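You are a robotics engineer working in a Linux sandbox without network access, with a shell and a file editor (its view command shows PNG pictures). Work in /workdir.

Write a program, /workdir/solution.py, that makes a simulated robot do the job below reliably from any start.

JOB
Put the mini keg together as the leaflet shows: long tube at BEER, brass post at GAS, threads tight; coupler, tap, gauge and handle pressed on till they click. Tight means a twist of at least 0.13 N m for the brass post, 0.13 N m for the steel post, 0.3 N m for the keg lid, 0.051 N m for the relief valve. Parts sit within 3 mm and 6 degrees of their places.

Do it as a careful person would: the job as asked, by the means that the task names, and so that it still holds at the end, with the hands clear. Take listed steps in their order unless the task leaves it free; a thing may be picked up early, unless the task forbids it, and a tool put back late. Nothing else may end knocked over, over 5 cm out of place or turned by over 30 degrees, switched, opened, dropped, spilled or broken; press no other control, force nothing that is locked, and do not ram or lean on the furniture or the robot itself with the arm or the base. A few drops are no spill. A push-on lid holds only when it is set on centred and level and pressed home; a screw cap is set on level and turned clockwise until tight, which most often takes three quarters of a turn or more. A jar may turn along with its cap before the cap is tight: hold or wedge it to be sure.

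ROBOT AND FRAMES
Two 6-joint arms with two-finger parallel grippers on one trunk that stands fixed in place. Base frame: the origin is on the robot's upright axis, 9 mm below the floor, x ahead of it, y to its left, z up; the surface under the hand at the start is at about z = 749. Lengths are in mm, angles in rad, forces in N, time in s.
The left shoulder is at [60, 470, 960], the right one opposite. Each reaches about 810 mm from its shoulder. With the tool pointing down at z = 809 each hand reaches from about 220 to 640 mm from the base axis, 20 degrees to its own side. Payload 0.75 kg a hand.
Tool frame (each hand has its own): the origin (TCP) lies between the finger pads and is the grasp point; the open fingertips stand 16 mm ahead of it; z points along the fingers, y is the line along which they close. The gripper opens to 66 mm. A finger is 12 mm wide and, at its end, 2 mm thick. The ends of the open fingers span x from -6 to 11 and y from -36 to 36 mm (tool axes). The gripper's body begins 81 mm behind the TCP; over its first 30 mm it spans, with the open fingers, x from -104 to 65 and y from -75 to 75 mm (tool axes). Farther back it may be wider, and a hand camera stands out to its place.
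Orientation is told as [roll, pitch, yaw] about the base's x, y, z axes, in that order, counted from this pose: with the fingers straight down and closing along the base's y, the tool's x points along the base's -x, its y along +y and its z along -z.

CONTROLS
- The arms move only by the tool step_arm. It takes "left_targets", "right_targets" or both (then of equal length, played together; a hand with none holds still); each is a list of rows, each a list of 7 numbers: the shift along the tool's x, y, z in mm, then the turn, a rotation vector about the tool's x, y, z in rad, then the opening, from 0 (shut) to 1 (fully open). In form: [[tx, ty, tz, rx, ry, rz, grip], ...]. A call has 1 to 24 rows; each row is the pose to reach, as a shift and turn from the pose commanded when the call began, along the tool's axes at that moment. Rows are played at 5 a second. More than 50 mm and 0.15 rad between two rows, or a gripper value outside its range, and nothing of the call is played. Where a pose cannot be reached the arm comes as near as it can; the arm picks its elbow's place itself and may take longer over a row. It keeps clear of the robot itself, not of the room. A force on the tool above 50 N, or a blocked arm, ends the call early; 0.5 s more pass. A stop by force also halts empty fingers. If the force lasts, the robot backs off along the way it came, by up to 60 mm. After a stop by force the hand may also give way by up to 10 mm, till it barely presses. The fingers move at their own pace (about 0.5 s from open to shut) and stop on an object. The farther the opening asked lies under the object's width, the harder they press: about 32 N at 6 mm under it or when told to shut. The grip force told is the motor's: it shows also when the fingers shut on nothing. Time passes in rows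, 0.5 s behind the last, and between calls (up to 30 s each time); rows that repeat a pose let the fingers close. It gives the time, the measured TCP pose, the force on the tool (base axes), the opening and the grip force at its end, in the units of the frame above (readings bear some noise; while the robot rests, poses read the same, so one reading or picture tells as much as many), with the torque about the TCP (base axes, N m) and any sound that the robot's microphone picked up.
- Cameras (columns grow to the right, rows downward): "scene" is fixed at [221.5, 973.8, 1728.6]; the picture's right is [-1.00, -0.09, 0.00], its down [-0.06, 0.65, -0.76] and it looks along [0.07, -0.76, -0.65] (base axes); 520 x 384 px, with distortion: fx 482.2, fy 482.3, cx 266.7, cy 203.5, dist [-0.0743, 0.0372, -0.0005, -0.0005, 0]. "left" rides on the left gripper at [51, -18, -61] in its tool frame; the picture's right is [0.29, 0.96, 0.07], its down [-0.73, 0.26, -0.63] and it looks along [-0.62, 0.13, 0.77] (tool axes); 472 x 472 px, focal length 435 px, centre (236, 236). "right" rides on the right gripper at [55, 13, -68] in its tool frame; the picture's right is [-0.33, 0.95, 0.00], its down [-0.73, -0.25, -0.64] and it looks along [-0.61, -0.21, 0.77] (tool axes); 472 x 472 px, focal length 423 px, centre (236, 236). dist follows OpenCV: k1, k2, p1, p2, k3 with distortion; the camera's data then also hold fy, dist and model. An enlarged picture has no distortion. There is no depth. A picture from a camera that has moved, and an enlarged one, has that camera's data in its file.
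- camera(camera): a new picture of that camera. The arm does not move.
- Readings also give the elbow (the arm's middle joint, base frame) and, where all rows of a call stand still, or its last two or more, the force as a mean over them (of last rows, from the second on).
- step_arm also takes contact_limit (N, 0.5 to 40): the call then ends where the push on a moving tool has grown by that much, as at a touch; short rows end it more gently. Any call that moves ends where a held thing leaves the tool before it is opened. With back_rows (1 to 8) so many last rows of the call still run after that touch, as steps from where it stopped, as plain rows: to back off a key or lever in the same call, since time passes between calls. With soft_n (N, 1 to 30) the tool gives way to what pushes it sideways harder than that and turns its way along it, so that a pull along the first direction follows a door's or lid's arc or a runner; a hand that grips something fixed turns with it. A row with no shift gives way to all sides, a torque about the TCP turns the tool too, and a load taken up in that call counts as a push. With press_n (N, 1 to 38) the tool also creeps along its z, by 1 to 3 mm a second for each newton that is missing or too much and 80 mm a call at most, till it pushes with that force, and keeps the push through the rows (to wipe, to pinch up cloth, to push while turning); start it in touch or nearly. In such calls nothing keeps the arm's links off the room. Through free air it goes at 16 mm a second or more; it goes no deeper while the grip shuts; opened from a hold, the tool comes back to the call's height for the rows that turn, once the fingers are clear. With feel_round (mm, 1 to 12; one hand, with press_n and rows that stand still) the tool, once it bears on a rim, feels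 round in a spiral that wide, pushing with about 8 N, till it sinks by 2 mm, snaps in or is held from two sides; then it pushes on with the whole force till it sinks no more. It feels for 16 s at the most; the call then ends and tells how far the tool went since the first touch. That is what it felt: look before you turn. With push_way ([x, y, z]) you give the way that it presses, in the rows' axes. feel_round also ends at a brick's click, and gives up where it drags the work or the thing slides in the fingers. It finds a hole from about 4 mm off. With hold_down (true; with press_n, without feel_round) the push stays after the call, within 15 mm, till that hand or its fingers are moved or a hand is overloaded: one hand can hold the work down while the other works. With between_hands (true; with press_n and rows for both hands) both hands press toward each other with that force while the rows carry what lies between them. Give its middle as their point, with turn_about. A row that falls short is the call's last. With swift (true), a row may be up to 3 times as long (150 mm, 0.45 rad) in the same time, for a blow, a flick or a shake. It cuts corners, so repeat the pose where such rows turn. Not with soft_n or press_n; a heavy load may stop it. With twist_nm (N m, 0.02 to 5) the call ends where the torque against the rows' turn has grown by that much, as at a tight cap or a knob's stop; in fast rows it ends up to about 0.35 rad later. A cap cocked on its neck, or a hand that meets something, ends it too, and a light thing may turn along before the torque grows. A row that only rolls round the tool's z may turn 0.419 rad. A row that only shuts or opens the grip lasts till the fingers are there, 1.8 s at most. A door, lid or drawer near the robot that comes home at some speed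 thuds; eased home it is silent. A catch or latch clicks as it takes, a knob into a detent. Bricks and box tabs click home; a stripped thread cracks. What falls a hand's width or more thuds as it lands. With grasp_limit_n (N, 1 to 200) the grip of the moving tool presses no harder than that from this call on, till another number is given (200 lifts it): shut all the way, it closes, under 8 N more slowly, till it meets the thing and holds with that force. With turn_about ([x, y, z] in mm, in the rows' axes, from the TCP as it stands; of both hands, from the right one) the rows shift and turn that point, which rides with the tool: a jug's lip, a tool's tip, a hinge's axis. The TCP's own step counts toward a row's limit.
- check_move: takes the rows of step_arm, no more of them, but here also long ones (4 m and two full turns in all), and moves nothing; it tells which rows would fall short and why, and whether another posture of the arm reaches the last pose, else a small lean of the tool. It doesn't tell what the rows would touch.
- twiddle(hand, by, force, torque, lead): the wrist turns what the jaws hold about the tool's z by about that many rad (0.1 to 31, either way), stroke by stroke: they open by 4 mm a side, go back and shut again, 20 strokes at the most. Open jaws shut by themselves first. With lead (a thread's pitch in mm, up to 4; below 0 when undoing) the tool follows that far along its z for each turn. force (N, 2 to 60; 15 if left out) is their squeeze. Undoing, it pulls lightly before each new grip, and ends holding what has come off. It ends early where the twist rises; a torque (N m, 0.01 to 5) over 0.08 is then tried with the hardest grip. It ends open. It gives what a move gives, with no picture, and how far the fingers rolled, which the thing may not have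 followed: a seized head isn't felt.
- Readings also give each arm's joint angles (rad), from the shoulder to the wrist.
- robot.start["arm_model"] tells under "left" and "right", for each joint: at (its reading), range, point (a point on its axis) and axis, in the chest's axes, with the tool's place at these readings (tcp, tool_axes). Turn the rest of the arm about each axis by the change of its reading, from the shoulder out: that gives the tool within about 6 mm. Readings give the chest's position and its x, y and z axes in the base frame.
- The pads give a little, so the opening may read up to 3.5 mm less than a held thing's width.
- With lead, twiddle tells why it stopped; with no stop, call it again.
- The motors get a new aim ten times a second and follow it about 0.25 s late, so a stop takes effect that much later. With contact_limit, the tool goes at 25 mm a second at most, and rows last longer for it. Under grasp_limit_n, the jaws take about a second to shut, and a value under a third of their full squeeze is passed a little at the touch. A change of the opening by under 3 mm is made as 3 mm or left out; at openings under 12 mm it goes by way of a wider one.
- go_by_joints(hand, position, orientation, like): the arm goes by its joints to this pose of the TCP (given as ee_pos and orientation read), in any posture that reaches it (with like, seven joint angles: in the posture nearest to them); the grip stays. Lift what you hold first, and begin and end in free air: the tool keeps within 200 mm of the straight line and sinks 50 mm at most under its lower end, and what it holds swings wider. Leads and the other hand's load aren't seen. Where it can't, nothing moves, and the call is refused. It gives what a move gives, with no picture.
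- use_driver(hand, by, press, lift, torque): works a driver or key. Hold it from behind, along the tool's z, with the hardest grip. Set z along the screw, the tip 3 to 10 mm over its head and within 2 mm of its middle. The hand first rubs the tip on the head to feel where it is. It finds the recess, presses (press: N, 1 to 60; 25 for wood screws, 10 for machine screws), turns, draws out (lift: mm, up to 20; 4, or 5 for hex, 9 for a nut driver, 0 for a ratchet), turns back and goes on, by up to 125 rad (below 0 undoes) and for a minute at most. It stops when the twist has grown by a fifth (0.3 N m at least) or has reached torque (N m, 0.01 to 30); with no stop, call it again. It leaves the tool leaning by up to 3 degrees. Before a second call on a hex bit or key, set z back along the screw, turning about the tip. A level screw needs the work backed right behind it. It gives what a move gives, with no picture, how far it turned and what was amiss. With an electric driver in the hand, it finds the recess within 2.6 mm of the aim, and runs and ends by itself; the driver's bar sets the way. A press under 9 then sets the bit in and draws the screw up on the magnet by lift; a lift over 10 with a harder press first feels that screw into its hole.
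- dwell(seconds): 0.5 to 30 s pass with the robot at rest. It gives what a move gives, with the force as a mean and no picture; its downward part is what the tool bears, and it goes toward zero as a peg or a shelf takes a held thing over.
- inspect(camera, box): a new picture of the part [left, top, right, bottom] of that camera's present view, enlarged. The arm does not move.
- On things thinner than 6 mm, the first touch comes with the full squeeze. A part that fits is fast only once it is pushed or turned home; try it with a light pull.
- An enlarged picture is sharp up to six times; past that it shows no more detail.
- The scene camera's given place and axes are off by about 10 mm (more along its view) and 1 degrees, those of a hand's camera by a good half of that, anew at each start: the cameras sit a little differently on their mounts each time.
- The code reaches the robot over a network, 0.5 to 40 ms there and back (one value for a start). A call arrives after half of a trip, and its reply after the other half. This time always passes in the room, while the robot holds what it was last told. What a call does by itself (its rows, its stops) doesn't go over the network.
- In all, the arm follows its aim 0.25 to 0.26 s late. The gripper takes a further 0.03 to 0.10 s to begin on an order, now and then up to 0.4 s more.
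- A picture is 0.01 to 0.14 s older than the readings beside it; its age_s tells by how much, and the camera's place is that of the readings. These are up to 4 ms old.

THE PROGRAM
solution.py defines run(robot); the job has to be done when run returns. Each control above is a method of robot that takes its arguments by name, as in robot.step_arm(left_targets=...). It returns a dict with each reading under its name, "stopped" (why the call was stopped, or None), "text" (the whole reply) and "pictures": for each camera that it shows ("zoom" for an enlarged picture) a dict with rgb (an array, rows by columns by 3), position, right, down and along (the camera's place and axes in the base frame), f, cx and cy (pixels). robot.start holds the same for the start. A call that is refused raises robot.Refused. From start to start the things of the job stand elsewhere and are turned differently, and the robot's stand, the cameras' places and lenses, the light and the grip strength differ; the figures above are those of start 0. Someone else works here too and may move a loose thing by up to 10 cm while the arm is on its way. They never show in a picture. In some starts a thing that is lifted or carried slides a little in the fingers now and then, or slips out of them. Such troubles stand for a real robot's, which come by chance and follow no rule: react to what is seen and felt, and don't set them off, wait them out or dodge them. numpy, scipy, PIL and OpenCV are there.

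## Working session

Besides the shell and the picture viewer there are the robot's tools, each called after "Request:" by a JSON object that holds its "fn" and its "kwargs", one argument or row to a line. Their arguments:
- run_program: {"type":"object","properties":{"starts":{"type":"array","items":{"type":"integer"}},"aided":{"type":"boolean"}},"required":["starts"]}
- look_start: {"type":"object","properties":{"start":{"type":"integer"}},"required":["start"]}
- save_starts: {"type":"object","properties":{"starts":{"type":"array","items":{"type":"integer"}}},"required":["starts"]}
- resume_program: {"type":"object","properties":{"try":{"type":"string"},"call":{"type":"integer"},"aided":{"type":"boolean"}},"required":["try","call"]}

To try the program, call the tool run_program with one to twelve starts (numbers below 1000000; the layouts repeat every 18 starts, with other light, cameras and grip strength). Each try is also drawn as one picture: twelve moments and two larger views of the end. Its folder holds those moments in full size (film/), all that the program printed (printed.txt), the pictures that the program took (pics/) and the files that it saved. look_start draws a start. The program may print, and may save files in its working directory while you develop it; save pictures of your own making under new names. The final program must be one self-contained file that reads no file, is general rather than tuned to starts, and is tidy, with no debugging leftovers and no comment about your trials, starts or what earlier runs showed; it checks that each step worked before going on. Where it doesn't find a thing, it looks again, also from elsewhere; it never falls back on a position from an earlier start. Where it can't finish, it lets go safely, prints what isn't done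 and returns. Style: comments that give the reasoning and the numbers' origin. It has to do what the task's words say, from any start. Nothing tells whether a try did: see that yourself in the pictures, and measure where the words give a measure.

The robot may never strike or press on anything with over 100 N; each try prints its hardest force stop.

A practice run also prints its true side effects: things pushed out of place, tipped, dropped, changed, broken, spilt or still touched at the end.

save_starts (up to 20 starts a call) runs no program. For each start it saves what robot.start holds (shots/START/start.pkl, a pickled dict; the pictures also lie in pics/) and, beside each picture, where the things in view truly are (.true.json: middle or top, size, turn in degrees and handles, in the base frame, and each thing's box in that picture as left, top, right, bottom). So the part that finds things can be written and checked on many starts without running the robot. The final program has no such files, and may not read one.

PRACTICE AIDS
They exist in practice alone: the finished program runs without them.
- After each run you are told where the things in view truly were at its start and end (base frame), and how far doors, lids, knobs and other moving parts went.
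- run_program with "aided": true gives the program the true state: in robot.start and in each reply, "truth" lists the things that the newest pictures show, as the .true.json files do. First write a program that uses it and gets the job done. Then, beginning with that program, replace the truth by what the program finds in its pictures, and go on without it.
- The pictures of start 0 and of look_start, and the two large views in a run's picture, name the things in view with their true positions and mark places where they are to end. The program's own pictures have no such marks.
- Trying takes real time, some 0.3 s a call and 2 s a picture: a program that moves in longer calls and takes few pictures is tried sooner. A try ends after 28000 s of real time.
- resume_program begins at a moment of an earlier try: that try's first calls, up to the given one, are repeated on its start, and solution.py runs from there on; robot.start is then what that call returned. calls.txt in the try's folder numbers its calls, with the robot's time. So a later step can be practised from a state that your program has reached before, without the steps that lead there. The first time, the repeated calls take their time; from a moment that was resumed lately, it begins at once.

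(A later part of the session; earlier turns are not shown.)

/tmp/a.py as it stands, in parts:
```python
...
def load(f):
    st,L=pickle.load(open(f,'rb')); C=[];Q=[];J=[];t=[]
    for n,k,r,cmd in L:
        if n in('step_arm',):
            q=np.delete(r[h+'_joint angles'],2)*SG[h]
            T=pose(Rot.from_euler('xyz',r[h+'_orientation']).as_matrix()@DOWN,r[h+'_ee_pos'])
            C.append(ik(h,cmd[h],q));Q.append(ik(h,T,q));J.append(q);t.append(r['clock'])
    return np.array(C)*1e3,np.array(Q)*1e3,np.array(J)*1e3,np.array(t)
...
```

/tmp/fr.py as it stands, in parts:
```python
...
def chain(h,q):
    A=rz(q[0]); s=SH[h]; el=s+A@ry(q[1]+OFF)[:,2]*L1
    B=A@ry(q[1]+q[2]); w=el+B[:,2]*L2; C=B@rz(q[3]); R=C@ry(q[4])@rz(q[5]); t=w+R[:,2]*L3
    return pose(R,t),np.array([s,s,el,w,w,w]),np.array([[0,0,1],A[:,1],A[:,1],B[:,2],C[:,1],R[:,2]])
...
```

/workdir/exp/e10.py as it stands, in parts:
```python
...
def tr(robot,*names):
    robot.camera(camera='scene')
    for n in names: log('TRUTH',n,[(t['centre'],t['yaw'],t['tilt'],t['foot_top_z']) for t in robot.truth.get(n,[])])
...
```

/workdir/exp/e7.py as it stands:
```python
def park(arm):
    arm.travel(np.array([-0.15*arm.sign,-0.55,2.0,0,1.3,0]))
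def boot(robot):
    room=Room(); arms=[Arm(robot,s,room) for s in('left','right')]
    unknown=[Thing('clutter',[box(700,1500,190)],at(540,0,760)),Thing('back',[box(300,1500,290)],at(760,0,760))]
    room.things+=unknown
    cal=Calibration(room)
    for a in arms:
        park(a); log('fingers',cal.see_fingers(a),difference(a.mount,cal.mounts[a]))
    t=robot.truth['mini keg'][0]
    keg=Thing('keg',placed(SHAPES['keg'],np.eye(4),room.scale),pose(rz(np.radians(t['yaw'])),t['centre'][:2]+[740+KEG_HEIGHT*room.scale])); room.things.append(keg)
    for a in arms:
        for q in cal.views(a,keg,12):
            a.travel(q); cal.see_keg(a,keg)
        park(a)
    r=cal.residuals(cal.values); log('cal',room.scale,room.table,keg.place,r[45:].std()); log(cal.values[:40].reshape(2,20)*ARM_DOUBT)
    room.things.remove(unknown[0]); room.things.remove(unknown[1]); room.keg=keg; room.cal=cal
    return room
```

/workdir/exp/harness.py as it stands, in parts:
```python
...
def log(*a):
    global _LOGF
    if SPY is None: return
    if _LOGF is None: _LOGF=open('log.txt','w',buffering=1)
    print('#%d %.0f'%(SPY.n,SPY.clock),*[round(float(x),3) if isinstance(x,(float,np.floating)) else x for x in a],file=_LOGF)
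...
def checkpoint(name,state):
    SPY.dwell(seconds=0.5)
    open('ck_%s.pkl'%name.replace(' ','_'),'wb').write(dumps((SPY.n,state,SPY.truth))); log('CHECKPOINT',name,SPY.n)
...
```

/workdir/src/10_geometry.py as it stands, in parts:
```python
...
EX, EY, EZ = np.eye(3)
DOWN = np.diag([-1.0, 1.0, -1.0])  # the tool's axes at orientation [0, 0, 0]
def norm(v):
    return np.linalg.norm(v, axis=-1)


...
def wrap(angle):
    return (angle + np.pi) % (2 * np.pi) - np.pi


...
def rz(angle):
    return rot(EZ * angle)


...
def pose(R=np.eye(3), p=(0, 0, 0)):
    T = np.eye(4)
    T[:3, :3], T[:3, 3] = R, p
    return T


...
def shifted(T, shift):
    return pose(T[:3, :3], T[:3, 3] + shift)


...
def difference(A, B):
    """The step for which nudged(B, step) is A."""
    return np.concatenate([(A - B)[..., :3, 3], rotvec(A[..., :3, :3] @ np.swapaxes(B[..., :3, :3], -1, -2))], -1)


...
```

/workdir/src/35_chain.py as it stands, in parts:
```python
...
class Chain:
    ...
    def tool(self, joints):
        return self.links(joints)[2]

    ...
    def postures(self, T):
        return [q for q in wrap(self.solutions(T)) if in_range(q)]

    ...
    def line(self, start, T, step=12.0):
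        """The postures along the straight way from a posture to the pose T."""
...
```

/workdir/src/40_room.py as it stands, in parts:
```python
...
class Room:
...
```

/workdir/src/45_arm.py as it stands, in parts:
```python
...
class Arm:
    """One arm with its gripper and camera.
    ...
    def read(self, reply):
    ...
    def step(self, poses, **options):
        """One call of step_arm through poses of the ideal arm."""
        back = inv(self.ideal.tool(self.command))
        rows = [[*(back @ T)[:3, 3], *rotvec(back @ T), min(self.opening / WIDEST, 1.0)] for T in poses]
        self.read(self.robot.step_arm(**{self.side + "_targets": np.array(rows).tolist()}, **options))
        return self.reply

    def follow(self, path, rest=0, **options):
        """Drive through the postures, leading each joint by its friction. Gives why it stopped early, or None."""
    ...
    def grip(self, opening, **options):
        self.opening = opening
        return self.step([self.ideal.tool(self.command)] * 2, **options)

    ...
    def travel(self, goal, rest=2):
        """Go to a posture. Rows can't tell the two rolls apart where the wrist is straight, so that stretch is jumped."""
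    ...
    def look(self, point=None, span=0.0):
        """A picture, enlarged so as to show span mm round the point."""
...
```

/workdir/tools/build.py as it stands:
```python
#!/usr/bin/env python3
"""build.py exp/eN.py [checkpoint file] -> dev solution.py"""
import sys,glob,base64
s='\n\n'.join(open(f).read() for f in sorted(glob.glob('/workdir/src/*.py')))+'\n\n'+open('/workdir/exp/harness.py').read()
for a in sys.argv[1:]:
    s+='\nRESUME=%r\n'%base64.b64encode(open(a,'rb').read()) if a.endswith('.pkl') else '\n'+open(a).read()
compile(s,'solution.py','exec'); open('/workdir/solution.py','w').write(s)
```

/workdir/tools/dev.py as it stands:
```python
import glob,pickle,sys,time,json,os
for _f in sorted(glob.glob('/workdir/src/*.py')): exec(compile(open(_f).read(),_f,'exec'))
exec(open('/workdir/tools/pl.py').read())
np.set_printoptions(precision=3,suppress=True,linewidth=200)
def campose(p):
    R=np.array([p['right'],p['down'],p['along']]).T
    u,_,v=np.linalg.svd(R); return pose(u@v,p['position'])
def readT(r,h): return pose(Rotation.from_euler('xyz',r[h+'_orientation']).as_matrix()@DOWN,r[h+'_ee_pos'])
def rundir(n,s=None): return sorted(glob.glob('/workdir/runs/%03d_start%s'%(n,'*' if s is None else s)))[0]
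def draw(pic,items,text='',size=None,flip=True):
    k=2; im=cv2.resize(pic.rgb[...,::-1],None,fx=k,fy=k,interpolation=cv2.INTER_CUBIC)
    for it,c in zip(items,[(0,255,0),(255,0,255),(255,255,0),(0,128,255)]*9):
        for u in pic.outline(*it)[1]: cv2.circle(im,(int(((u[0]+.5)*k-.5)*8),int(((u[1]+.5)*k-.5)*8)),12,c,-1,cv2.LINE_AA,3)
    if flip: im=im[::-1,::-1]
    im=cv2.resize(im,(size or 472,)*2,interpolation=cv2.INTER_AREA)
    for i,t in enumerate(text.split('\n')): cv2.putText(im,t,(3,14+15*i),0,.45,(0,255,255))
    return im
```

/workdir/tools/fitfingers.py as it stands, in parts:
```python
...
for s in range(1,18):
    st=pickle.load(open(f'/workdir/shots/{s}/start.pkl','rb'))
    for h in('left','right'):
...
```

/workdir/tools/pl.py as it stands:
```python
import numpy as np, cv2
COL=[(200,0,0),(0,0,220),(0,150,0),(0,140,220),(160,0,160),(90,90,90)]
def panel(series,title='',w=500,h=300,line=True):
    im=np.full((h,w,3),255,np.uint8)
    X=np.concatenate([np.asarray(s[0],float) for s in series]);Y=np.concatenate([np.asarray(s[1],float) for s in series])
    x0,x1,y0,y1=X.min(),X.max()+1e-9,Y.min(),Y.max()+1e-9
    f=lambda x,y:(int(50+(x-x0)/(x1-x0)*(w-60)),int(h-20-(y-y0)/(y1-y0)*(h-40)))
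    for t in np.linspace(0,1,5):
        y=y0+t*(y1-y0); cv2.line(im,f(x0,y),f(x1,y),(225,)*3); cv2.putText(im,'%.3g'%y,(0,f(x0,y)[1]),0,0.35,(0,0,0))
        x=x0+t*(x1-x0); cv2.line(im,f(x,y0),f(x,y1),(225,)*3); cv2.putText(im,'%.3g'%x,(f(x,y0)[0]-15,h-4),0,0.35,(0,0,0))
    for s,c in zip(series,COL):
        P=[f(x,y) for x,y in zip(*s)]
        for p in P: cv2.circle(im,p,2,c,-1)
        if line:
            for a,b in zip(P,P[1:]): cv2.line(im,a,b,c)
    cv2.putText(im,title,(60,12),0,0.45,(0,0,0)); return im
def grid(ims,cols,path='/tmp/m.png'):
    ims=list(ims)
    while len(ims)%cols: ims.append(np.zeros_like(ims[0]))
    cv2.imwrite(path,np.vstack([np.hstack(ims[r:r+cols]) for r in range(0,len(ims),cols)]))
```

View /tmp/m.png

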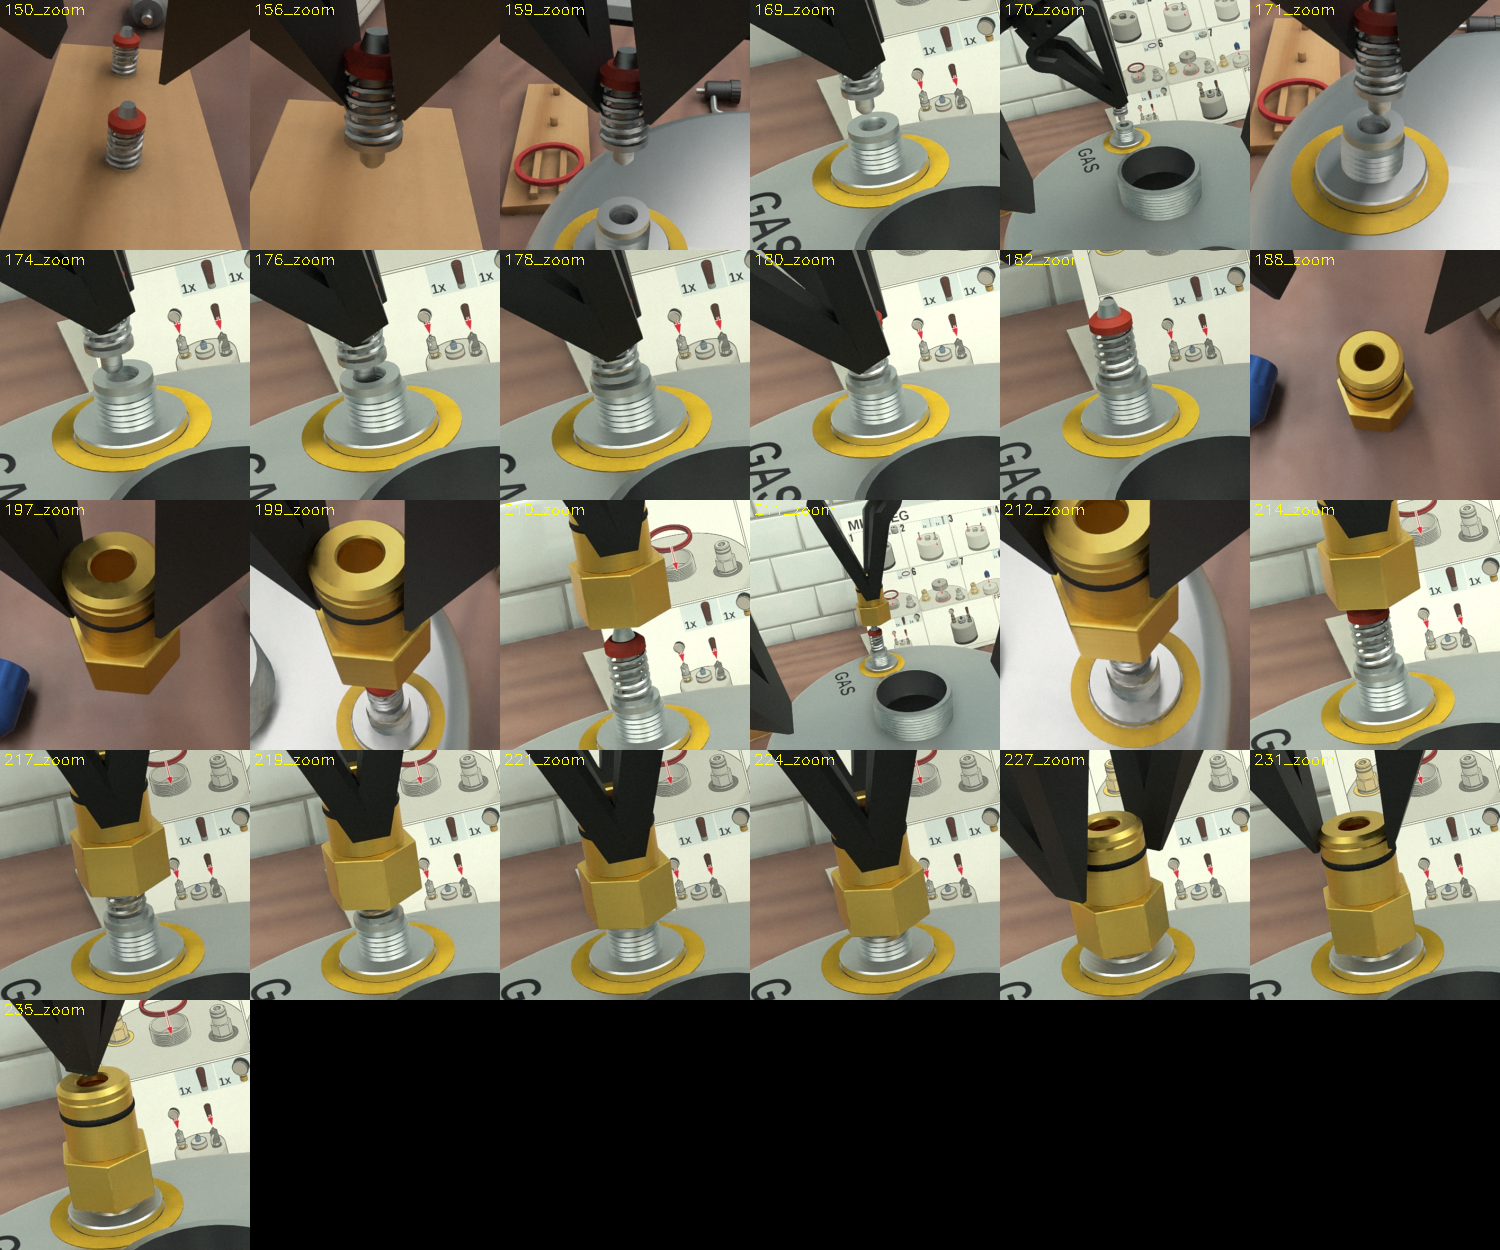

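```bash
cd /workdir && grep settle runs/016_start7/log.txt | cut -c1-60 | paste - - - | head -12; cat >> exp/e10.py <<'EOF'
def roll(a,by,step=0.3,rest=2,**k):
    n=int(np.ceil(abs(by)/step)); q0=a.joints.copy(); t0=a.tool
    Q=np.array([a.command+[0,0,0,0,0,by*min(i+1,n)/n] for i in range(n+rest)])
    r=a.step(a.ideal.tool(Q),**k); a.command=Q[-1].copy()
    if r['stopped']: a.command[5]=a.joints[5]
    log('roll',by,k,'got',a.joints[5]-q0[5],'lag',Q[-1][5]-a.joints[5],'moved',difference(a.tool,t0)[:3],'F',a.force,'T',a.torque,a.width); return r['stopped']
EOF
cat > exp/e13.py <<'EOF'
def main(robot,room):
    a,o=room.arms; keg=room.keg; s=room.scale; t=room.t; mouth=room.mouth
    T=a.tool
    for dz in range(4):
        T=shifted(T,-3*EZ); r=a.follow(a.chain.line(a.joints,T,1.5),2); log(r,t.place-mouth,a.force)
    o.look(mouth-20*EZ,60); tr(robot,'brass post')
    for k in range(5):
        stop=None
        while a.joints[5]<2.8 and not stop:
            stop=roll(a,min(2.0,2.9-a.joints[5]),0.15,twist_nm=0.1); tr(robot,'brass post')
        o.look(mouth-20*EZ,60)
        if stop: break
        a.held=None; a.grip(32); roll(a,-5.8,0.4); a.grip(0)
    checkpoint('snug',room)
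    for k in range(14):
        roll(a,0.03,rest=3)
        if k%3==2: tr(robot,'brass post','mini keg')
    o.look(mouth-20*EZ,60)
EOF
tools/build.py exp/e7.py exp/e10.py exp/e13.py runs/016_start7/ck_post.pkl
```

```text
#123 207    settle [-0.098 -0.255 -0.936]	#124 208    settle [-0.801  0.381 -1.297]	#125 210    settle [ 0.695 -0.009  0.199]
#131 218    settle [-0.907 -0.599  0.72 ]	#132 219    settle [-0.937 -0.651  0.227]	#133 220    settle [-0.937 -0.651  0.227]
#134 221    settle [-0.937 -0.651  0.227]	#135 222    settle [-0.937 -0.651  0.227]	#136 223    settle [-0.937 -0.651  0.227]
#137 224    settle [-0.937 -0.651  0.227]	#138 226    settle [-0.937 -0.651  0.227]	#159 246    settle [ 1.82  -1.619  1.032]
#160 248    settle [ 0.108 -0.437  0.338]	#161 249    settle [-0.599 -0.379 -0.623]	#162 250    settle [-0.618  0.928 -0.527]
#163 252    settle [-0.3   -0.375  0.372]	#169 263    settle [ 0.08  -0.897 -0.052]	#170 264    settle [ 0.709 -0.428 -0.066]
#171 265    settle [ 0.149 -0.226 -3.164]	#172 266    settle [-0.62   0.547 -0.467]	#173 267    settle [-0.618  0.447 -0.266]
#174 268    settle [-0.618  0.447 -0.266]	#175 270    settle [-0.618  0.447 -0.166]	#176 271    settle [-0.618  0.447 -0.166]
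```

Request:
{"fn": "resume_program", "kwargs": {
  "try": "016_start7",
  "call": 189,
  "aided": true
}}

```text
start 7: the program ran to its end; ended at 382 s after 69 calls; force stops 0; side effects: keg gas post is still touched; picture: runs/017_start7/film.png
truly, at the start (base frame, mm): mini keg middle [319.0, 37.0, 825.0], turned -175.0 degrees; short gas tube middle [326.0, 323.0, 760.0], turned 88.0 degrees; poppet middle [557.0, 260.0, 775.0], turned 30.0 degrees; long dip tube middle [535.0, 376.0, 819.0], turned -54.0 degrees; poppet middle [568.0, 203.0, 775.0], turned -33.0 degrees; lid seal middle [486.0, -172.0, 757.0], turned -75.0 degrees; brass post middle [372.0, 235.0, 753.0], turned -105.0 degrees; gas coupler middle [567.0, 59.0, 749.0], turned 172.0 degrees; steel post middle [432.0, 257.0, 747.0], turned -74.0 degrees; beer tap middle [317.0, -358.0, 746.0], turned 79.0 degrees; keg lid middle [316.0, 408.0, 748.0], turned -104.0 degrees; relief valve middle [324.0, 239.0, 745.0], turned -104.0 degrees; pressure gauge middle [415.0, -196.0, 745.0], turned -71.0 degrees; tap handle middle [413.0, -127.0, 746.0], turned 151.0 degrees; tube rack middle [552.0, 287.0, 751.0], turned -79.0 degrees; drying board middle [505.0, -244.0, 746.0], turned -75.0 degrees
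truly, at the end (base frame, mm): mini keg middle [320.0, 42.0, 825.0], turned -175.0 degrees; short gas tube middle [390.0, 48.0, 885.0], turned -131.0 degrees; poppet middle [390.0, 47.0, 918.0], turned -141.0 degrees; long dip tube middle [536.0, 375.0, 819.0], turned -53.0 degrees; lid seal middle [486.0, -172.0, 757.0], turned -75.0 degrees; brass post middle [390.0, 48.0, 916.0], turned 113.0 degrees; steel post middle [432.0, 257.0, 747.0], turned -74.0 degrees; beer tap middle [317.0, -358.0, 746.0], turned 79.0 degrees; relief valve middle [324.0, 239.0, 745.0], turned -104.0 degrees; pressure gauge middle [415.0, -196.0, 745.0], turned -71.0 degrees; tap handle middle [413.0, -127.0, 746.0], turned 151.0 degrees; tube rack middle [554.0, 286.0, 751.0], turned -79.0 degrees; drying board middle [505.0, -244.0, 746.0], turned -75.0 degrees; mini keg leaflet middle [714.0, -179.0, 859.0], turned -89.0 degrees
calls 258 clock 382.1 cpu 0 wall 169
```

```bash
cd /workdir && cut -c1-200 runs/017_start7/log.txt | sed "s/{'twist_nm': 0.1}//; s/TRUTH //"
```

```text
#190 283 None [  0.621  -0.399 -22.856] [ 7.8 -8.4  3.5]
#191 284 None [  0.947  -0.847 -23.046] [-2.7  1.7 10.4]
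#192 287 None [  1.129  -1.036 -23.137] [ 0.1 -0.8 15.3]
#193 289 None [  1.386  -1.359 -23.241] [ 0.9 -1.6 19.5]
#195 289 brass post [([391.0, 41.0, 927.0], -85.0, 1, [910.0, 945.0])]
#196 294 roll 2.0  got 1.985 lag 0.012 moved [-3.078 -2.118 -0.489] F [-4.7  3.9 15.6] T [ 0.07 -0.07  0.11] 19.0
#197 294 brass post [([385.0, 43.0, 927.0], 162.0, 3, [909.0, 946.0])]
#198 298 roll 2.0  got 2.008 lag 0.004 moved [ 2.572  1.713 -8.287] F [-0.1  0.3  9.5] T [0.   0.13 0.05] 18.7
#199 298 brass post [([389.0, 43.0, 920.0], 53.0, 0, [903.0, 938.0])]
#200 300 roll 1.297  got 1.295 lag 0.006 moved [ 0.013 -1.201 -0.298] F [ 4.3 -4.3  8.2] T [0.04 0.16 0.03] 18.7
#201 300 brass post [([389.0, 43.0, 920.0], -22.0, 0, [902.0, 938.0])]
#204 306 roll -5.8 {} got -5.792 lag -0.001 moved [ -2.349   2.778 -13.156] F [ 0.3 -0.7  1.5] T [ 0.09  0.04 -0.01] 31.6
#206 311 roll 2.0  got 1.995 lag 0.006 moved [ 2.393  0.716 -0.409] F [ 3.1 -2.4  0.3] T [-0.06 -0.17  0.06] 22.8
#207 311 brass post [([389.0, 46.0, 920.0], -31.0, 0, [902.0, 938.0])]
#208 315 roll 2.0  got 1.997 lag 0.009 moved [-2.985 -1.52  -0.785] F [-1.9 -1.   2.4] T [-0.14 -0.49  0.03] 22.8
#209 315 brass post [([388.0, 47.0, 920.0], -145.0, 0, [902.0, 937.0])]
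#210 319 roll 1.805  got 1.804 lag 0.01 moved [ 0.371  2.602 -0.3  ] F [-1.4  1.   5.5] T [ 0.23 -0.14  0.07] 22.8
#211 319 brass post [([390.0, 46.0, 919.0], 112.0, 0, [901.0, 937.0])]
#214 324 roll -5.8 {} got -5.791 lag 0.001 moved [-0.594 -0.906 -1.592] F [-1.4  0.7  0.6] T [ 0.    0.03 -0.02] 32.6
#216 329 roll 2.0  got 1.992 lag 0.009 moved [ 1.903 -0.089 -0.205] F [-3.1  5.1  0. ] T [-0.13 -0.25  0.05] 26.2
#217 329 brass post [([389.0, 48.0, 919.0], -2.0, 0, [901.0, 936.0])]
#218 333 roll 2.0  got 2.0 lag 0.008 moved [-2.491 -0.916 -0.39 ] F [ 0.4 -0.2 -0.5] T [-0.07 -0.41  0.02] 26.2
#219 333 brass post [([389.0, 48.0, 918.0], -117.0, 0, [901.0, 936.0])]
#220 336 roll 1.799  got 1.801 lag 0.007 moved [ 1.184  1.404 -0.598] F [-1.2  3.3  0.4] T [ 0.11 -0.21  0.01] 26.2
#221 336 brass post [([390.0, 47.0, 918.0], 139.0, 0, [900.0, 935.0])]
#224 341 roll -5.8 {} got -5.798 lag -0.001 moved [-0.406  0.496  0.003] F [-4.8  5.5 -1.8] T [-0.1  -0.09  0.01] 32.0
#226 346 roll 2.0  got 1.995 lag 0.005 moved [ 1.808 -0.483 -0.313] F [ 2.8 -3.   0.4] T [-0.01 -0.21  0.02] 22.8
#227 346 brass post [([389.0, 48.0, 917.0], 29.0, 0, [900.0, 935.0])]
#228 350 roll 2.0  got 2.001 lag 0.004 moved [-2.693 -0.921 -0.684] F [-2.7  3.3 -0.1] T [-0.18 -0.59  0.03] 22.8
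#229 350 brass post [([389.0, 49.0, 917.0], -85.0, 0, [899.0, 934.0])]
#230 353 roll 1.796  got 1.791 lag 0.009 moved [0.283 1.599 0.005] F [ 0.8  0.7 -0.3] T [ 0.15 -0.02  0.02] 22.8
#231 353 brass post [([390.0, 48.0, 916.0], 172.0, 0, [899.0, 934.0])]
#234 358 roll -5.8 {} got -5.791 lag -0.003 moved [ 0.014 -1.301  0.3  ] F [-2.2  3.1 -1.1] T [-0.11 -0.09  0.01] 32.6
#236 362   >> step_arm stopped in row 8 (left hand): the torque grew by the amount asked; the commanded pose is now the measured one {'stopped in row 8 (left hand)': 'the torque grew by the amount ask
#236 362 roll 2.0  got 0.958 lag 1.046 moved [ 0.501 -0.095 -0.104] F [ 0.1 -1.8  0.1] T [-0.15  0.08 -0.12] 26.2
#237 362 brass post [([390.0, 48.0, 916.0], 119.0, 0, [899.0, 934.0])]
#239 363 CHECKPOINT snug 239
#240 364 roll 0.03 {} got 0.002 lag 0.028 moved [-0.001  0.1   -0.   ] F [ 1.1 -1.8 -0.3] T [0.1  0.15 0.12] 26.2
#241 366 roll 0.03 {} got 0.032 lag 0.025 moved [ 0.001 -0.099 -0.002] F [ 2.2 -3.1 -0.6] T [0.09 0.1  0.14] 26.2
#242 367 roll 0.03 {} got 0.034 lag 0.022 moved [ 0.201 -0.099 -0.1  ] F [ 2.7 -5.1  7.5] T [0.25 0.1  0.13] 26.2
#243 367 brass post [([390.0, 48.0, 916.0], 115.0, 0, [899.0, 934.0])]
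#243 367 mini keg [([320.0, 42.0, 825.0], -175.0, 0, [735.0, 914.0])]
#244 368 roll 0.03 {} got 0.023 lag 0.029 moved [-0.201  0.098  0.102] F [-3.2  3.7 -0.2] T [-0.23 -0.38  0.14] 26.2
#245 370 roll 0.03 {} got 0.016 lag 0.043 moved [-0.001  0.101 -0.001] F [-3.7  5.2 -0.7] T [-0.13 -0.25  0.38] 26.2
#246 371 roll 0.03 {} got 0.039 lag 0.034 moved [ 0.101 -0.203  0.004] F [-2.9  1.7 -0.4] T [-0.15 -0.34  0.36] 26.2
#247 371 brass post [([390.0, 48.0, 916.0], 113.0, 0, [899.0, 934.0])]
#247 371 mini keg [([320.0, 42.0, 825.0], -175.0, 0, [735.0, 914.0])]
#248 373 roll 0.03 {} got 0.021 lag 0.043 moved [ 0.1    0.101 -0.001] F [ 1.1 -2.7  0.5] T [ 0.08 -0.06  0.35] 26.2
#249 374 roll 0.03 {} got 0.038 lag 0.035 moved [ 0.1    0.002 -0.003] F [ 0.9 -2.5  1.6] T [ 0.02 -0.03  0.36] 26.2
#250 375 roll 0.03 {} got 0.032 lag 0.033 moved [0.097 0.301 0.099] F [-3.1  4.4 -0.7] T [-0.14 -0.25  0.31] 25.8
#251 375 brass post [([390.0, 48.0, 916.0], 113.0, 0, [899.0, 934.0])]
#251 375 mini keg [([320.0, 42.0, 825.0], -175.0, 0, [735.0, 914.0])]
#252 377 roll 0.03 {} got 0.028 lag 0.035 moved [ 0.199  0.102 -0.002] F [-0.3 -0.6 -0.1] T [ 0.03 -0.07  0.24] 25.8
#253 378 roll 0.03 {} got 0.037 lag 0.029 moved [ 0.393  0.501 -0.1  ] F [-1.8  3.7  0.2] T [-0.1  -0.31  0.22] 25.8
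#254 379 roll 0.03 {} got 0.036 lag 0.022 moved [ 0.301  0.002 -0.001] F [ 4.2 -5.1  7.5] T [0.15 0.02 0.17] 25.5
#255 379 brass post [([390.0, 48.0, 916.0], 113.0, 0, [899.0, 934.0])]
#255 379 mini keg [([320.0, 42.0, 825.0], -175.0, 0, [735.0, 914.0])]
#256 381 roll 0.03 {} got 0.028 lag 0.024 moved [ 0.097  0.301 -0.001] F [-1.7  2.3 -0.1] T [-0.2  -0.22  0.16] 25.5
#257 382 roll 0.03 {} got 0.032 lag 0.022 moved [0.399 0.103 0.098] F [0.2 0.9 0.7] T [-0.03 -0.22  0.14] 25.2
```

```bash
cd /workdir
cat > exp/e14.py <<'EOF'
def goj(a,c):
    a.command=c.copy(); T=a.ideal.tool(c)
    a.read(a.robot.go_by_joints(hand=a.side, position=T[:3, 3].tolist(), like=np.insert(c * a.signs, 2, 0).tolist(),orientation=Rotation.from_matrix(T[:3, :3] @ DOWN).as_euler("xyz").tolist()))
def main(robot,room):
    room=Room(); L,a=[Arm(robot,s,room) for s in('left','right')]
    q=a.chain.postures(pose(rz(0.45)@DOWN,[450,-280,1000]))[0]; a.travel(q); out=[]
    c=q.copy(); goj(a,c-0.05); goj(a,c)
    for j in range(6):
        for d in (1,-1):
            for i in range(14):
                c[j]+=d*(0.001 if d>0 else [.001,.005,.002,.001,.001,.001][j]); goj(a,c); out.append(('g',j,c.copy(),a.joints.copy(),a.reply['clock']))
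    pickle.dump(out,open('out.pkl','wb'))
EOF
tools/build.py exp/e7.py exp/e10.py exp/e14.py
```

```text
(no output)
```

Request:
{"fn": "run_program", "kwargs": {
  "starts": [0],
  "aided": true
}}

```text
start 0: the program ran to its end; ended at 123 s after 173 calls; force stops 0; side effects: none; picture: runs/018_start0/film.png
truly, at the start (base frame, mm): mini keg middle [440.0, -117.0, 830.0], turned -115.0 degrees; short gas tube middle [617.0, 46.0, 772.0], turned -85.0 degrees; poppet middle [507.0, 101.0, 785.0], turned 74.0 degrees; long dip tube middle [471.0, 200.0, 825.0], turned -150.0 degrees; poppet middle [525.0, 52.0, 785.0], turned 25.0 degrees; lid seal middle [447.0, -370.0, 769.0], turned -97.0 degrees; brass post middle [279.0, 132.0, 760.0], turned -163.0 degrees; gas coupler middle [519.0, -444.0, 761.0], turned 103.0 degrees; steel post middle [264.0, 30.0, 760.0], turned 171.0 degrees; beer tap middle [270.0, -129.0, 759.0], turned 132.0 degrees; keg lid middle [285.0, 212.0, 761.0], turned 82.0 degrees; relief valve middle [448.0, 286.0, 758.0], turned -124.0 degrees; pressure gauge middle [558.0, -328.0, 758.0], turned 26.0 degrees; tap handle middle [384.0, -333.0, 759.0], turned 155.0 degrees; tube rack middle [499.0, 124.0, 764.0], turned -70.0 degrees; drying board middle [438.0, -436.0, 759.0], turned -97.0 degrees
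truly, at the end (base frame, mm): mini keg middle [440.0, -117.0, 830.0], turned -115.0 degrees; short gas tube middle [617.0, 46.0, 772.0], turned -85.0 degrees; poppet middle [507.0, 101.0, 785.0], turned 74.0 degrees; long dip tube middle [471.0, 200.0, 825.0], turned -150.0 degrees; poppet middle [525.0, 52.0, 785.0], turned 25.0 degrees; lid seal middle [447.0, -370.0, 769.0], turned -97.0 degrees; brass post middle [279.0, 132.0, 760.0], turned -163.0 degrees; gas coupler middle [519.0, -444.0, 761.0], turned 103.0 degrees; steel post middle [264.0, 30.0, 760.0], turned 171.0 degrees; beer tap middle [270.0, -129.0, 759.0], turned 132.0 degrees; keg lid middle [285.0, 212.0, 761.0], turned 82.0 degrees; relief valve middle [448.0, 286.0, 758.0], turned -124.0 degrees; pressure gauge middle [558.0, -328.0, 758.0], turned 26.0 degrees; drying board middle [438.0, -436.0, 759.0], turned -97.0 degrees; tube rack middle [499.0, 124.0, 764.0], turned -70.0 degrees; mini keg leaflet middle [718.0, -380.0, 887.0], turned -102.0 degrees
calls 173 clock 123.3 cpu 0 wall 54
```

```bash
cd /workdir && python3 - <<'EOF'
exec(open('/workdir/tools/dev.py').read())
o=pickle.load(open(rundir(18)+'/out.pkl','rb')); C=np.array([x[2] for x in o]); Q=np.array([x[3] for x in o]); n=np.arange(len(C))
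grid([panel([(n,(C[:,j]-C[0,j])*1e3),(n,(Q[:,j]-C[0,j])*1e3)],'j%d'%j,480,250) for j in range(6)],2)
EOF
```

```text
(no output)
```

View /tmp/m.png

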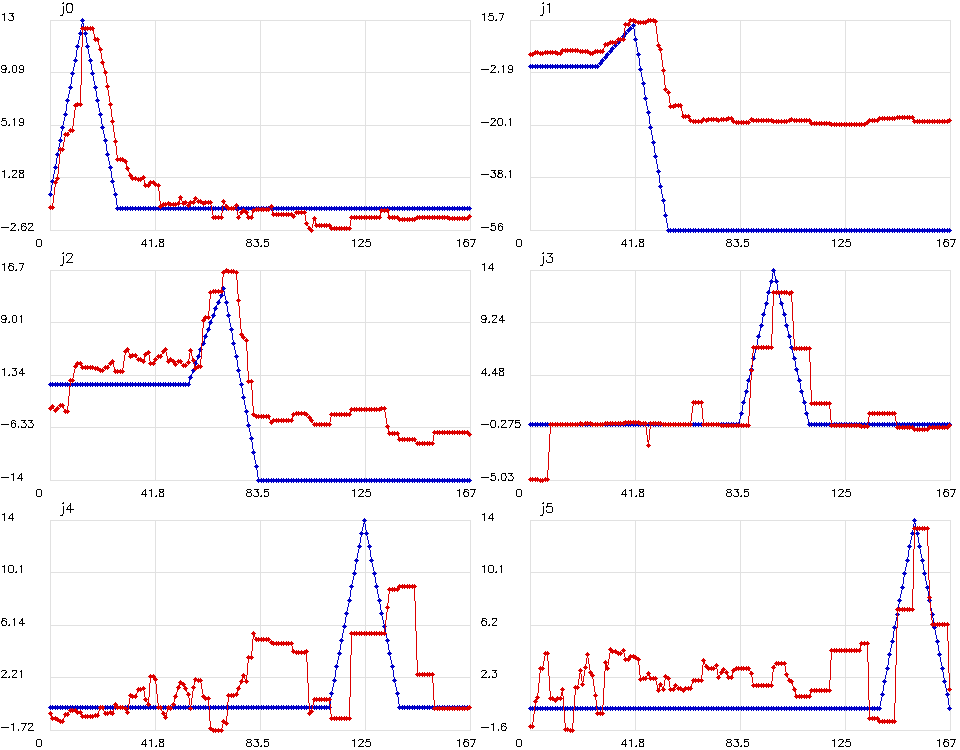

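```bash
cd /workdir && python3 - <<'EOF'
exec(open('/workdir/tools/dev.py').read())
C,L=pickle.load(open(rundir(18)+'/calls.pkl','rb'))
G=[c for c in C if c[1]=='go_by_joints'][-168:]
for n,name,k,r in G[:15]+G[84:100]: print(n,np.round(k['position'],1),r['right_ee_pos'],r['right_orientation'],np.delete(r['right_joint angles'],2),r['right_elbow'])
EOF
```

```text
6 [ 449.8 -279.6 1000. ] [451.4, -280.4, 999.3] [-0.005, 0.0, 0.452] [ 0.454  0.269  1.417 -0.005  1.456  0.002] [182.9, -410.0, 1233.1]
7 [ 449.6 -279.2 1000. ] [451.4, -280.4, 999.2] [-0.005, 0.0, 0.452] [ 0.454  0.269  1.417 -0.005  1.456  0.002] [182.9, -410.0, 1233.1]
8 [ 449.4 -278.8 1000. ] [451.2, -279.6, 999.1] [-0.005, 0.0, 0.452] [ 0.456  0.269  1.417 -0.005  1.456  0.003] [182.9, -410.0, 1233.1]
9 [ 449.2 -278.4 1000. ] [451.1, -279.5, 999.1] [-0.005, 0.0, 0.452] [ 0.456  0.269  1.417 -0.005  1.456  0.003] [182.9, -410.0, 1233.1]
10 [ 449.  -278.1 1000. ] [450.6, -278.7, 999.1] [-0.005, 0.0, 0.452] [ 0.457  0.269  1.417 -0.005  1.456  0.005] [183.1, -408.9, 1232.9]
11 [ 448.9 -277.7 1000. ] [450.6, -278.7, 999.1] [-0.005, 0.0, 0.452] [ 0.457  0.269  1.417 -0.005  1.456  0.005] [183.1, -408.9, 1232.9]
12 [ 448.7 -277.3 1000. ] [450.5, -278.2, 999.2] [-0.005, 0.0, 0.452] [ 0.459  0.269  1.417 -0.005  1.456  0.007] [183.1, -408.9, 1232.9]
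13 [ 448.5 -276.9 1000. ] [450.5, -278.2, 999.2] [-0.005, 0.0, 0.452] [ 0.459  0.269  1.417 -0.005  1.456  0.007] [183.1, -408.9, 1232.9]
14 [ 448.3 -276.5 1000. ] [449.0, -277.7, 997.8] [0.0, 0.005, 0.455] [0.459 0.269 1.422 0.    1.456 0.003] [183.1, -408.9, 1232.9]
15 [ 448.1 -276.1 1000. ] [449.0, -277.7, 997.8] [0.0, 0.005, 0.455] [0.459 0.269 1.422 0.    1.456 0.003] [183.1, -408.9, 1232.9]
16 [ 447.9 -275.7 1000. ] [448.2, -277.2, 997.2] [0.0, 0.007, 0.457] [0.461 0.269 1.424 0.002 1.456 0.003] [183.1, -408.9, 1232.9]
17 [ 447.7 -275.3 1000. ] [448.1, -277.2, 997.2] [0.0, 0.007, 0.457] [0.461 0.269 1.424 0.002 1.456 0.003] [183.1, -408.9, 1232.9]
18 [ 447.5 -274.9 1000. ] [448.1, -277.2, 997.2] [0.0, 0.007, 0.457] [0.461 0.269 1.424 0.002 1.456 0.003] [183.1, -408.9, 1232.9]
19 [ 447.3 -274.6 1000. ] [447.2, -274.9, 997.0] [0.0, 0.007, 0.462] [0.468 0.269 1.424 0.    1.456 0.003] [182.0, -408.0, 1232.9]
20 [ 447.5 -274.9 1000. ] [447.2, -274.9, 997.0] [0.0, 0.007, 0.465] [0.468 0.269 1.424 0.    1.456 0.003] [182.0, -408.0, 1232.9]
90 [ 450.  -279.8 1028.6] [449.3, -280.4, 1009.8] [0.0, -0.019, 0.447] [0.454 0.246 1.415 0.    1.463 0.005] [178.0, -413.0, 1236.0]
91 [ 449.9 -279.6 1028.6] [449.3, -280.4, 1009.8] [0.0, -0.019, 0.447] [0.454 0.246 1.415 0.    1.463 0.005] [178.0, -413.0, 1236.0]
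92 [ 449.8 -279.4 1028.6] [449.3, -280.4, 1009.8] [0.0, -0.019, 0.447] [0.454 0.246 1.415 0.    1.463 0.005] [178.0, -413.0, 1236.0]
93 [ 449.7 -279.2 1028.6] [449.3, -280.4, 1009.8] [0.0, -0.019, 0.447] [0.454 0.246 1.415 0.    1.463 0.005] [178.0, -413.0, 1236.0]
94 [ 449.6 -279.1 1028.6] [449.1, -279.3, 1009.6] [0.005, -0.019, 0.447] [0.454 0.246 1.415 0.005 1.463 0.005] [178.0, -413.0, 1236.0]
95 [ 449.6 -278.9 1028.6] [449.0, -279.2, 1009.6] [0.007, -0.019, 0.447] [0.454 0.246 1.415 0.007 1.463 0.005] [178.0, -413.0, 1236.0]
96 [ 449.5 -278.7 1028.6] [449.0, -279.2, 1009.6] [0.007, -0.019, 0.447] [0.454 0.246 1.415 0.007 1.463 0.005] [178.0, -413.0, 1236.0]
97 [ 449.4 -278.5 1028.6] [449.0, -279.2, 1009.6] [0.007, -0.019, 0.447] [0.454 0.246 1.415 0.007 1.463 0.005] [178.0, -413.0, 1236.0]
98 [ 449.3 -278.4 1028.6] [449.0, -279.2, 1009.6] [0.007, -0.019, 0.447] [0.454 0.246 1.415 0.007 1.463 0.005] [178.0, -413.0, 1236.0]
99 [ 449.2 -278.2 1028.6] [449.0, -279.2, 1009.6] [0.007, -0.019, 0.447] [0.454 0.246 1.415 0.007 1.463 0.005] [178.0, -413.0, 1236.0]
100 [ 449.1 -278.  1028.6] [449.0, -279.2, 1009.6] [0.007, -0.019, 0.447] [0.454 0.246 1.415 0.007 1.463 0.005] [178.0, -413.0, 1236.0]
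101 [ 449.  -277.8 1028.6] [449.0, -279.2, 1009.6] [0.007, -0.019, 0.447] [0.454 0.246 1.415 0.007 1.463 0.005] [178.0, -413.0, 1236.0]
102 [ 449.  -277.6 1028.6] [449.0, -279.2, 1009.6] [0.007, -0.019, 0.447] [0.454 0.246 1.415 0.007 1.463 0.005] [178.0, -413.0, 1236.0]
103 [ 448.9 -277.5 1028.6] [448.5, -278.4, 1009.5] [0.012, -0.019, 0.445] [0.454 0.246 1.415 0.012 1.463 0.005] [178.0, -413.0, 1236.0]
104 [ 449.  -277.6 1028.6] [448.4, -278.3, 1009.5] [0.012, -0.019, 0.445] [0.454 0.246 1.415 0.012 1.463 0.005] [178.0, -413.0, 1236.0]
105 [ 449.  -277.8 1028.6] [448.4, -278.3, 1009.5] [0.012, -0.019, 0.445] [0.454 0.246 1.415 0.012 1.463 0.005] [177.9, -413.0, 1237.0]
```

Request:
{"fn": "save_starts", "kwargs": {
  "starts": [21,22,23,24,25,26,27,28,29,30,31,32,33,34,35,37,38,39,40,41]
}}

```text
shots/21: start.pkl, pics/000_scene.true.json, pics/000_right.true.json, pics/000_left.true.json
shots/22: start.pkl, pics/000_scene.true.json, pics/000_right.true.json, pics/000_left.true.json
shots/23: start.pkl, pics/000_scene.true.json, pics/000_right.true.json, pics/000_left.true.json
shots/24: start.pkl, pics/000_scene.true.json, pics/000_right.true.json, pics/000_left.true.json
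shots/25: start.pkl, pics/000_scene.true.json, pics/000_right.true.json, pics/000_left.true.json
shots/26: start.pkl, pics/000_scene.true.json, pics/000_right.true.json, pics/000_left.true.json
shots/27: start.pkl, pics/000_scene.true.json, pics/000_right.true.json, pics/000_left.true.json
shots/28: start.pkl, pics/000_scene.true.json, pics/000_right.true.json, pics/000_left.true.json
shots/29: start.pkl, pics/000_scene.true.json, pics/000_right.true.json, pics/000_left.true.json
shots/30: start.pkl, pics/000_scene.true.json, pics/000_right.true.json, pics/000_left.true.json
shots/31: start.pkl, pics/000_scene.true.json, pics/000_right.true.json, pics/000_left.true.json
shots/32: start.pkl, pics/000_scene.true.json, pics/000_right.true.json, pics/000_left.true.json
shots/33: start.pkl, pics/000_scene.true.json, pics/000_right.true.json, pics/000_left.true.json
shots/34: start.pkl, pics/000_scene.true.json, pics/000_right.true.json, pics/000_left.true.json
shots/35: start.pkl, pics/000_scene.true.json, pics/000_right.true.json, pics/000_left.true.json
shots/37: start.pkl, pics/000_scene.true.json, pics/000_right.true.json, pics/000_left.true.json
shots/38: start.pkl, pics/000_scene.true.json, pics/000_right.true.json, pics/000_left.true.json
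shots/39: start.pkl, pics/000_scene.true.json, pics/000_right.true.json, pics/000_left.true.json
shots/40: start.pkl, pics/000_scene.true.json, pics/000_right.true.json, pics/000_left.true.json
shots/41: start.pkl, pics/000_scene.true.json, pics/000_right.true.json, pics/000_left.true.json
```

Request:
{"fn": "save_starts", "kwargs": {
  "starts": [42,43,44,45,46,47,48,49,50,51,52,53,54,55,56,57,58,59,60,61]
}}

```text
shots/42: start.pkl, pics/000_scene.true.json, pics/000_right.true.json, pics/000_left.true.json
shots/43: start.pkl, pics/000_scene.true.json, pics/000_right.true.json, pics/000_left.true.json
shots/44: start.pkl, pics/000_scene.true.json, pics/000_right.true.json, pics/000_left.true.json
shots/45: start.pkl, pics/000_scene.true.json, pics/000_right.true.json, pics/000_left.true.json
shots/46: start.pkl, pics/000_scene.true.json, pics/000_right.true.json, pics/000_left.true.json
shots/47: start.pkl, pics/000_scene.true.json, pics/000_right.true.json, pics/000_left.true.json
shots/48: start.pkl, pics/000_scene.true.json, pics/000_right.true.json, pics/000_left.true.json
shots/49: start.pkl, pics/000_scene.true.json, pics/000_right.true.json, pics/000_left.true.json
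shots/50: start.pkl, pics/000_scene.true.json, pics/000_right.true.json, pics/000_left.true.json
shots/51: start.pkl, pics/000_scene.true.json, pics/000_right.true.json, pics/000_left.true.json
shots/52: start.pkl, pics/000_scene.true.json, pics/000_right.true.json, pics/000_left.true.json
shots/53: start.pkl, pics/000_scene.true.json, pics/000_right.true.json, pics/000_left.true.json
shots/54: start.pkl, pics/000_scene.true.json, pics/000_right.true.json, pics/000_left.true.json
shots/55: start.pkl, pics/000_scene.true.json, pics/000_right.true.json, pics/000_left.true.json
shots/56: start.pkl, pics/000_scene.true.json, pics/000_right.true.json, pics/000_left.true.json
shots/57: start.pkl, pics/000_scene.true.json, pics/000_right.true.json, pics/000_left.true.json
shots/58: start.pkl, pics/000_scene.true.json, pics/000_right.true.json, pics/000_left.true.json
shots/59: start.pkl, pics/000_scene.true.json, pics/000_right.true.json, pics/000_left.true.json
shots/60: start.pkl, pics/000_scene.true.json, pics/000_right.true.json, pics/000_left.true.json
shots/61: start.pkl, pics/000_scene.true.json, pics/000_right.true.json, pics/000_left.true.json
```

```bash
cd /workdir && cat > tools/lay3.py <<'EOF'
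exec(open('/workdir/tools/dev.py').read())
import collections
def things(s):
    T={}
    for c in ('scene','left','right'):
        for t in json.load(open(f'/workdir/shots/{s}/pics/000_{c}.true.json'))['things']: T[(t['name'],tuple(t['centre']))]=t
    return list(T.values())
S=sorted(int(x) for x in os.listdir('/workdir/shots')); LAY={}
tilts=collections.defaultdict(collections.Counter); var=[]
for l in range(18):
    U=[]
    for s in S:
        if s%18!=l: continue
        for t in things(s):
            tilts[t['name']][t['tilt']]+=1
            m=[u for u in U if u['name']==t['name'] and (t['name']!='poppet' or norm(np.subtract(u['centre'],t['centre']))<20)]
            if not m: U.append(t)
            elif norm(np.subtract(m[0]['centre'],t['centre']))>8 or abs(m[0]['tilt']-t['tilt'])>5 or abs(wrap(np.radians(m[0]['yaw']-t['yaw'])))>.2: var.append((s,t['name'],m[0]['centre'],t['centre'],m[0]['tilt'],t['tilt'],m[0]['yaw'],t['yaw']))
    LAY[l]=U
pickle.dump(LAY,open('/workdir/exp/lay.pkl','wb'))
print({k:dict(v) for k,v in tilts.items()}); print([len(LAY[l]) for l in LAY]); print(len(var)); [print(v) for v in var[:14]]
ims=[]
for l,U in LAY.items():
    k=.36; im=np.full((250,500,3),255,np.uint8); f=lambda x,y:(int(250-y*k),int(250-(x-160)*k))
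    for y in(470,-470): cv2.circle(im,f(60,y),int(565*k),(200,230,200),1)
    for t in U:
        x,y,z=t['centre']; n=t['name']
        if n in('mini keg','keg lid','lid seal'): cv2.circle(im,f(x,y),int(t['size'][0]/2*k),(0,0,200) if 'seal' in n else (0,0,0),1)
        elif n in('tube rack','drying board','mini keg leaflet'):
            P=[f(*(rz(np.radians(t['yaw']))@[a*t['size'][0]/2,b*t['size'][1]/2,0]+[x,y,0])[:2]) for a,b in((1,1),(1,-1),(-1,-1),(-1,1))]; cv2.polylines(im,[np.array(P)],True,(0,120,200))
        else:
            cv2.circle(im,f(x,y),4,(200,0,0),-1); cv2.putText(im,{'short gas tube':'s','long dip tube':'L','poppet':'p','brass post':'Br','steel post':'St','gas coupler':'Co','beer tap':'Ta','relief valve':'V','pressure gauge':'G','tap handle':'H'}[n]+('^' if t['tilt']==0 and n[-4:] not in('tube','ppet') else ''),f(x+8,y-10),0,.4,(120,0,0))
        if n=='mini keg':
            d=63*t['size'][0]/183*rz(np.radians(t['yaw']))[:2,0]; cv2.circle(im,f(x+d[0],y+d[1]),4,(0,0,0),-1); cv2.circle(im,f(x-d[0],y-d[1]),4,(0,200,230),-1)
    cv2.putText(im,str(l),(3,15),0,.55,(0,0,255)); cv2.rectangle(im,(0,0),(499,249),(150,)*3); ims.append(im)
grid(ims,3)
EOF
python3 tools/lay3.py
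```

```text
{'mini keg': {0: 64}, 'short gas tube': {0: 62}, 'poppet': {0: 115}, 'long dip tube': {0: 63}, 'lid seal': {0: 64}, 'brass post': {90: 59, 0: 4}, 'gas coupler': {93: 64}, 'steel post': {90: 60, 0: 4}, 'beer tap': {94: 64}, 'keg lid': {0: 62}, 'relief valve': {90: 60}, 'pressure gauge': {90: 63}, 'tap handle': {86: 61, 87: 3}, 'tube rack': {0: 53}, 'drying board': {0: 50}, 'mini keg leaflet': {0: 7}}
[16, 17, 16, 16, 16, 17, 17, 16, 17, 16, 16, 17, 16, 16, 16, 16, 17, 15]
6
(19, 'tap handle', [266.0, -436.0, 750.0], [269.0, -444.0, 750.0], 86, 86, 125.0, -78.0)
(21, 'tap handle', [452.0, -369.0, 760.0], [446.0, -384.0, 760.0], 86, 86, -119.0, -126.0)
(57, 'tap handle', [452.0, -369.0, 760.0], [459.0, -363.0, 760.0], 86, 86, -119.0, -116.0)
(25, 'tap handle', [413.0, -127.0, 746.0], [420.0, -135.0, 746.0], 86, 86, 151.0, -7.0)
(30, 'tap handle', [428.0, -367.0, 746.0], [449.0, -363.0, 746.0], 86, 87, 33.0, -167.0)
(48, 'tap handle', [428.0, -367.0, 746.0], [409.0, -383.0, 746.0], 86, 86, 33.0, 23.0)
```

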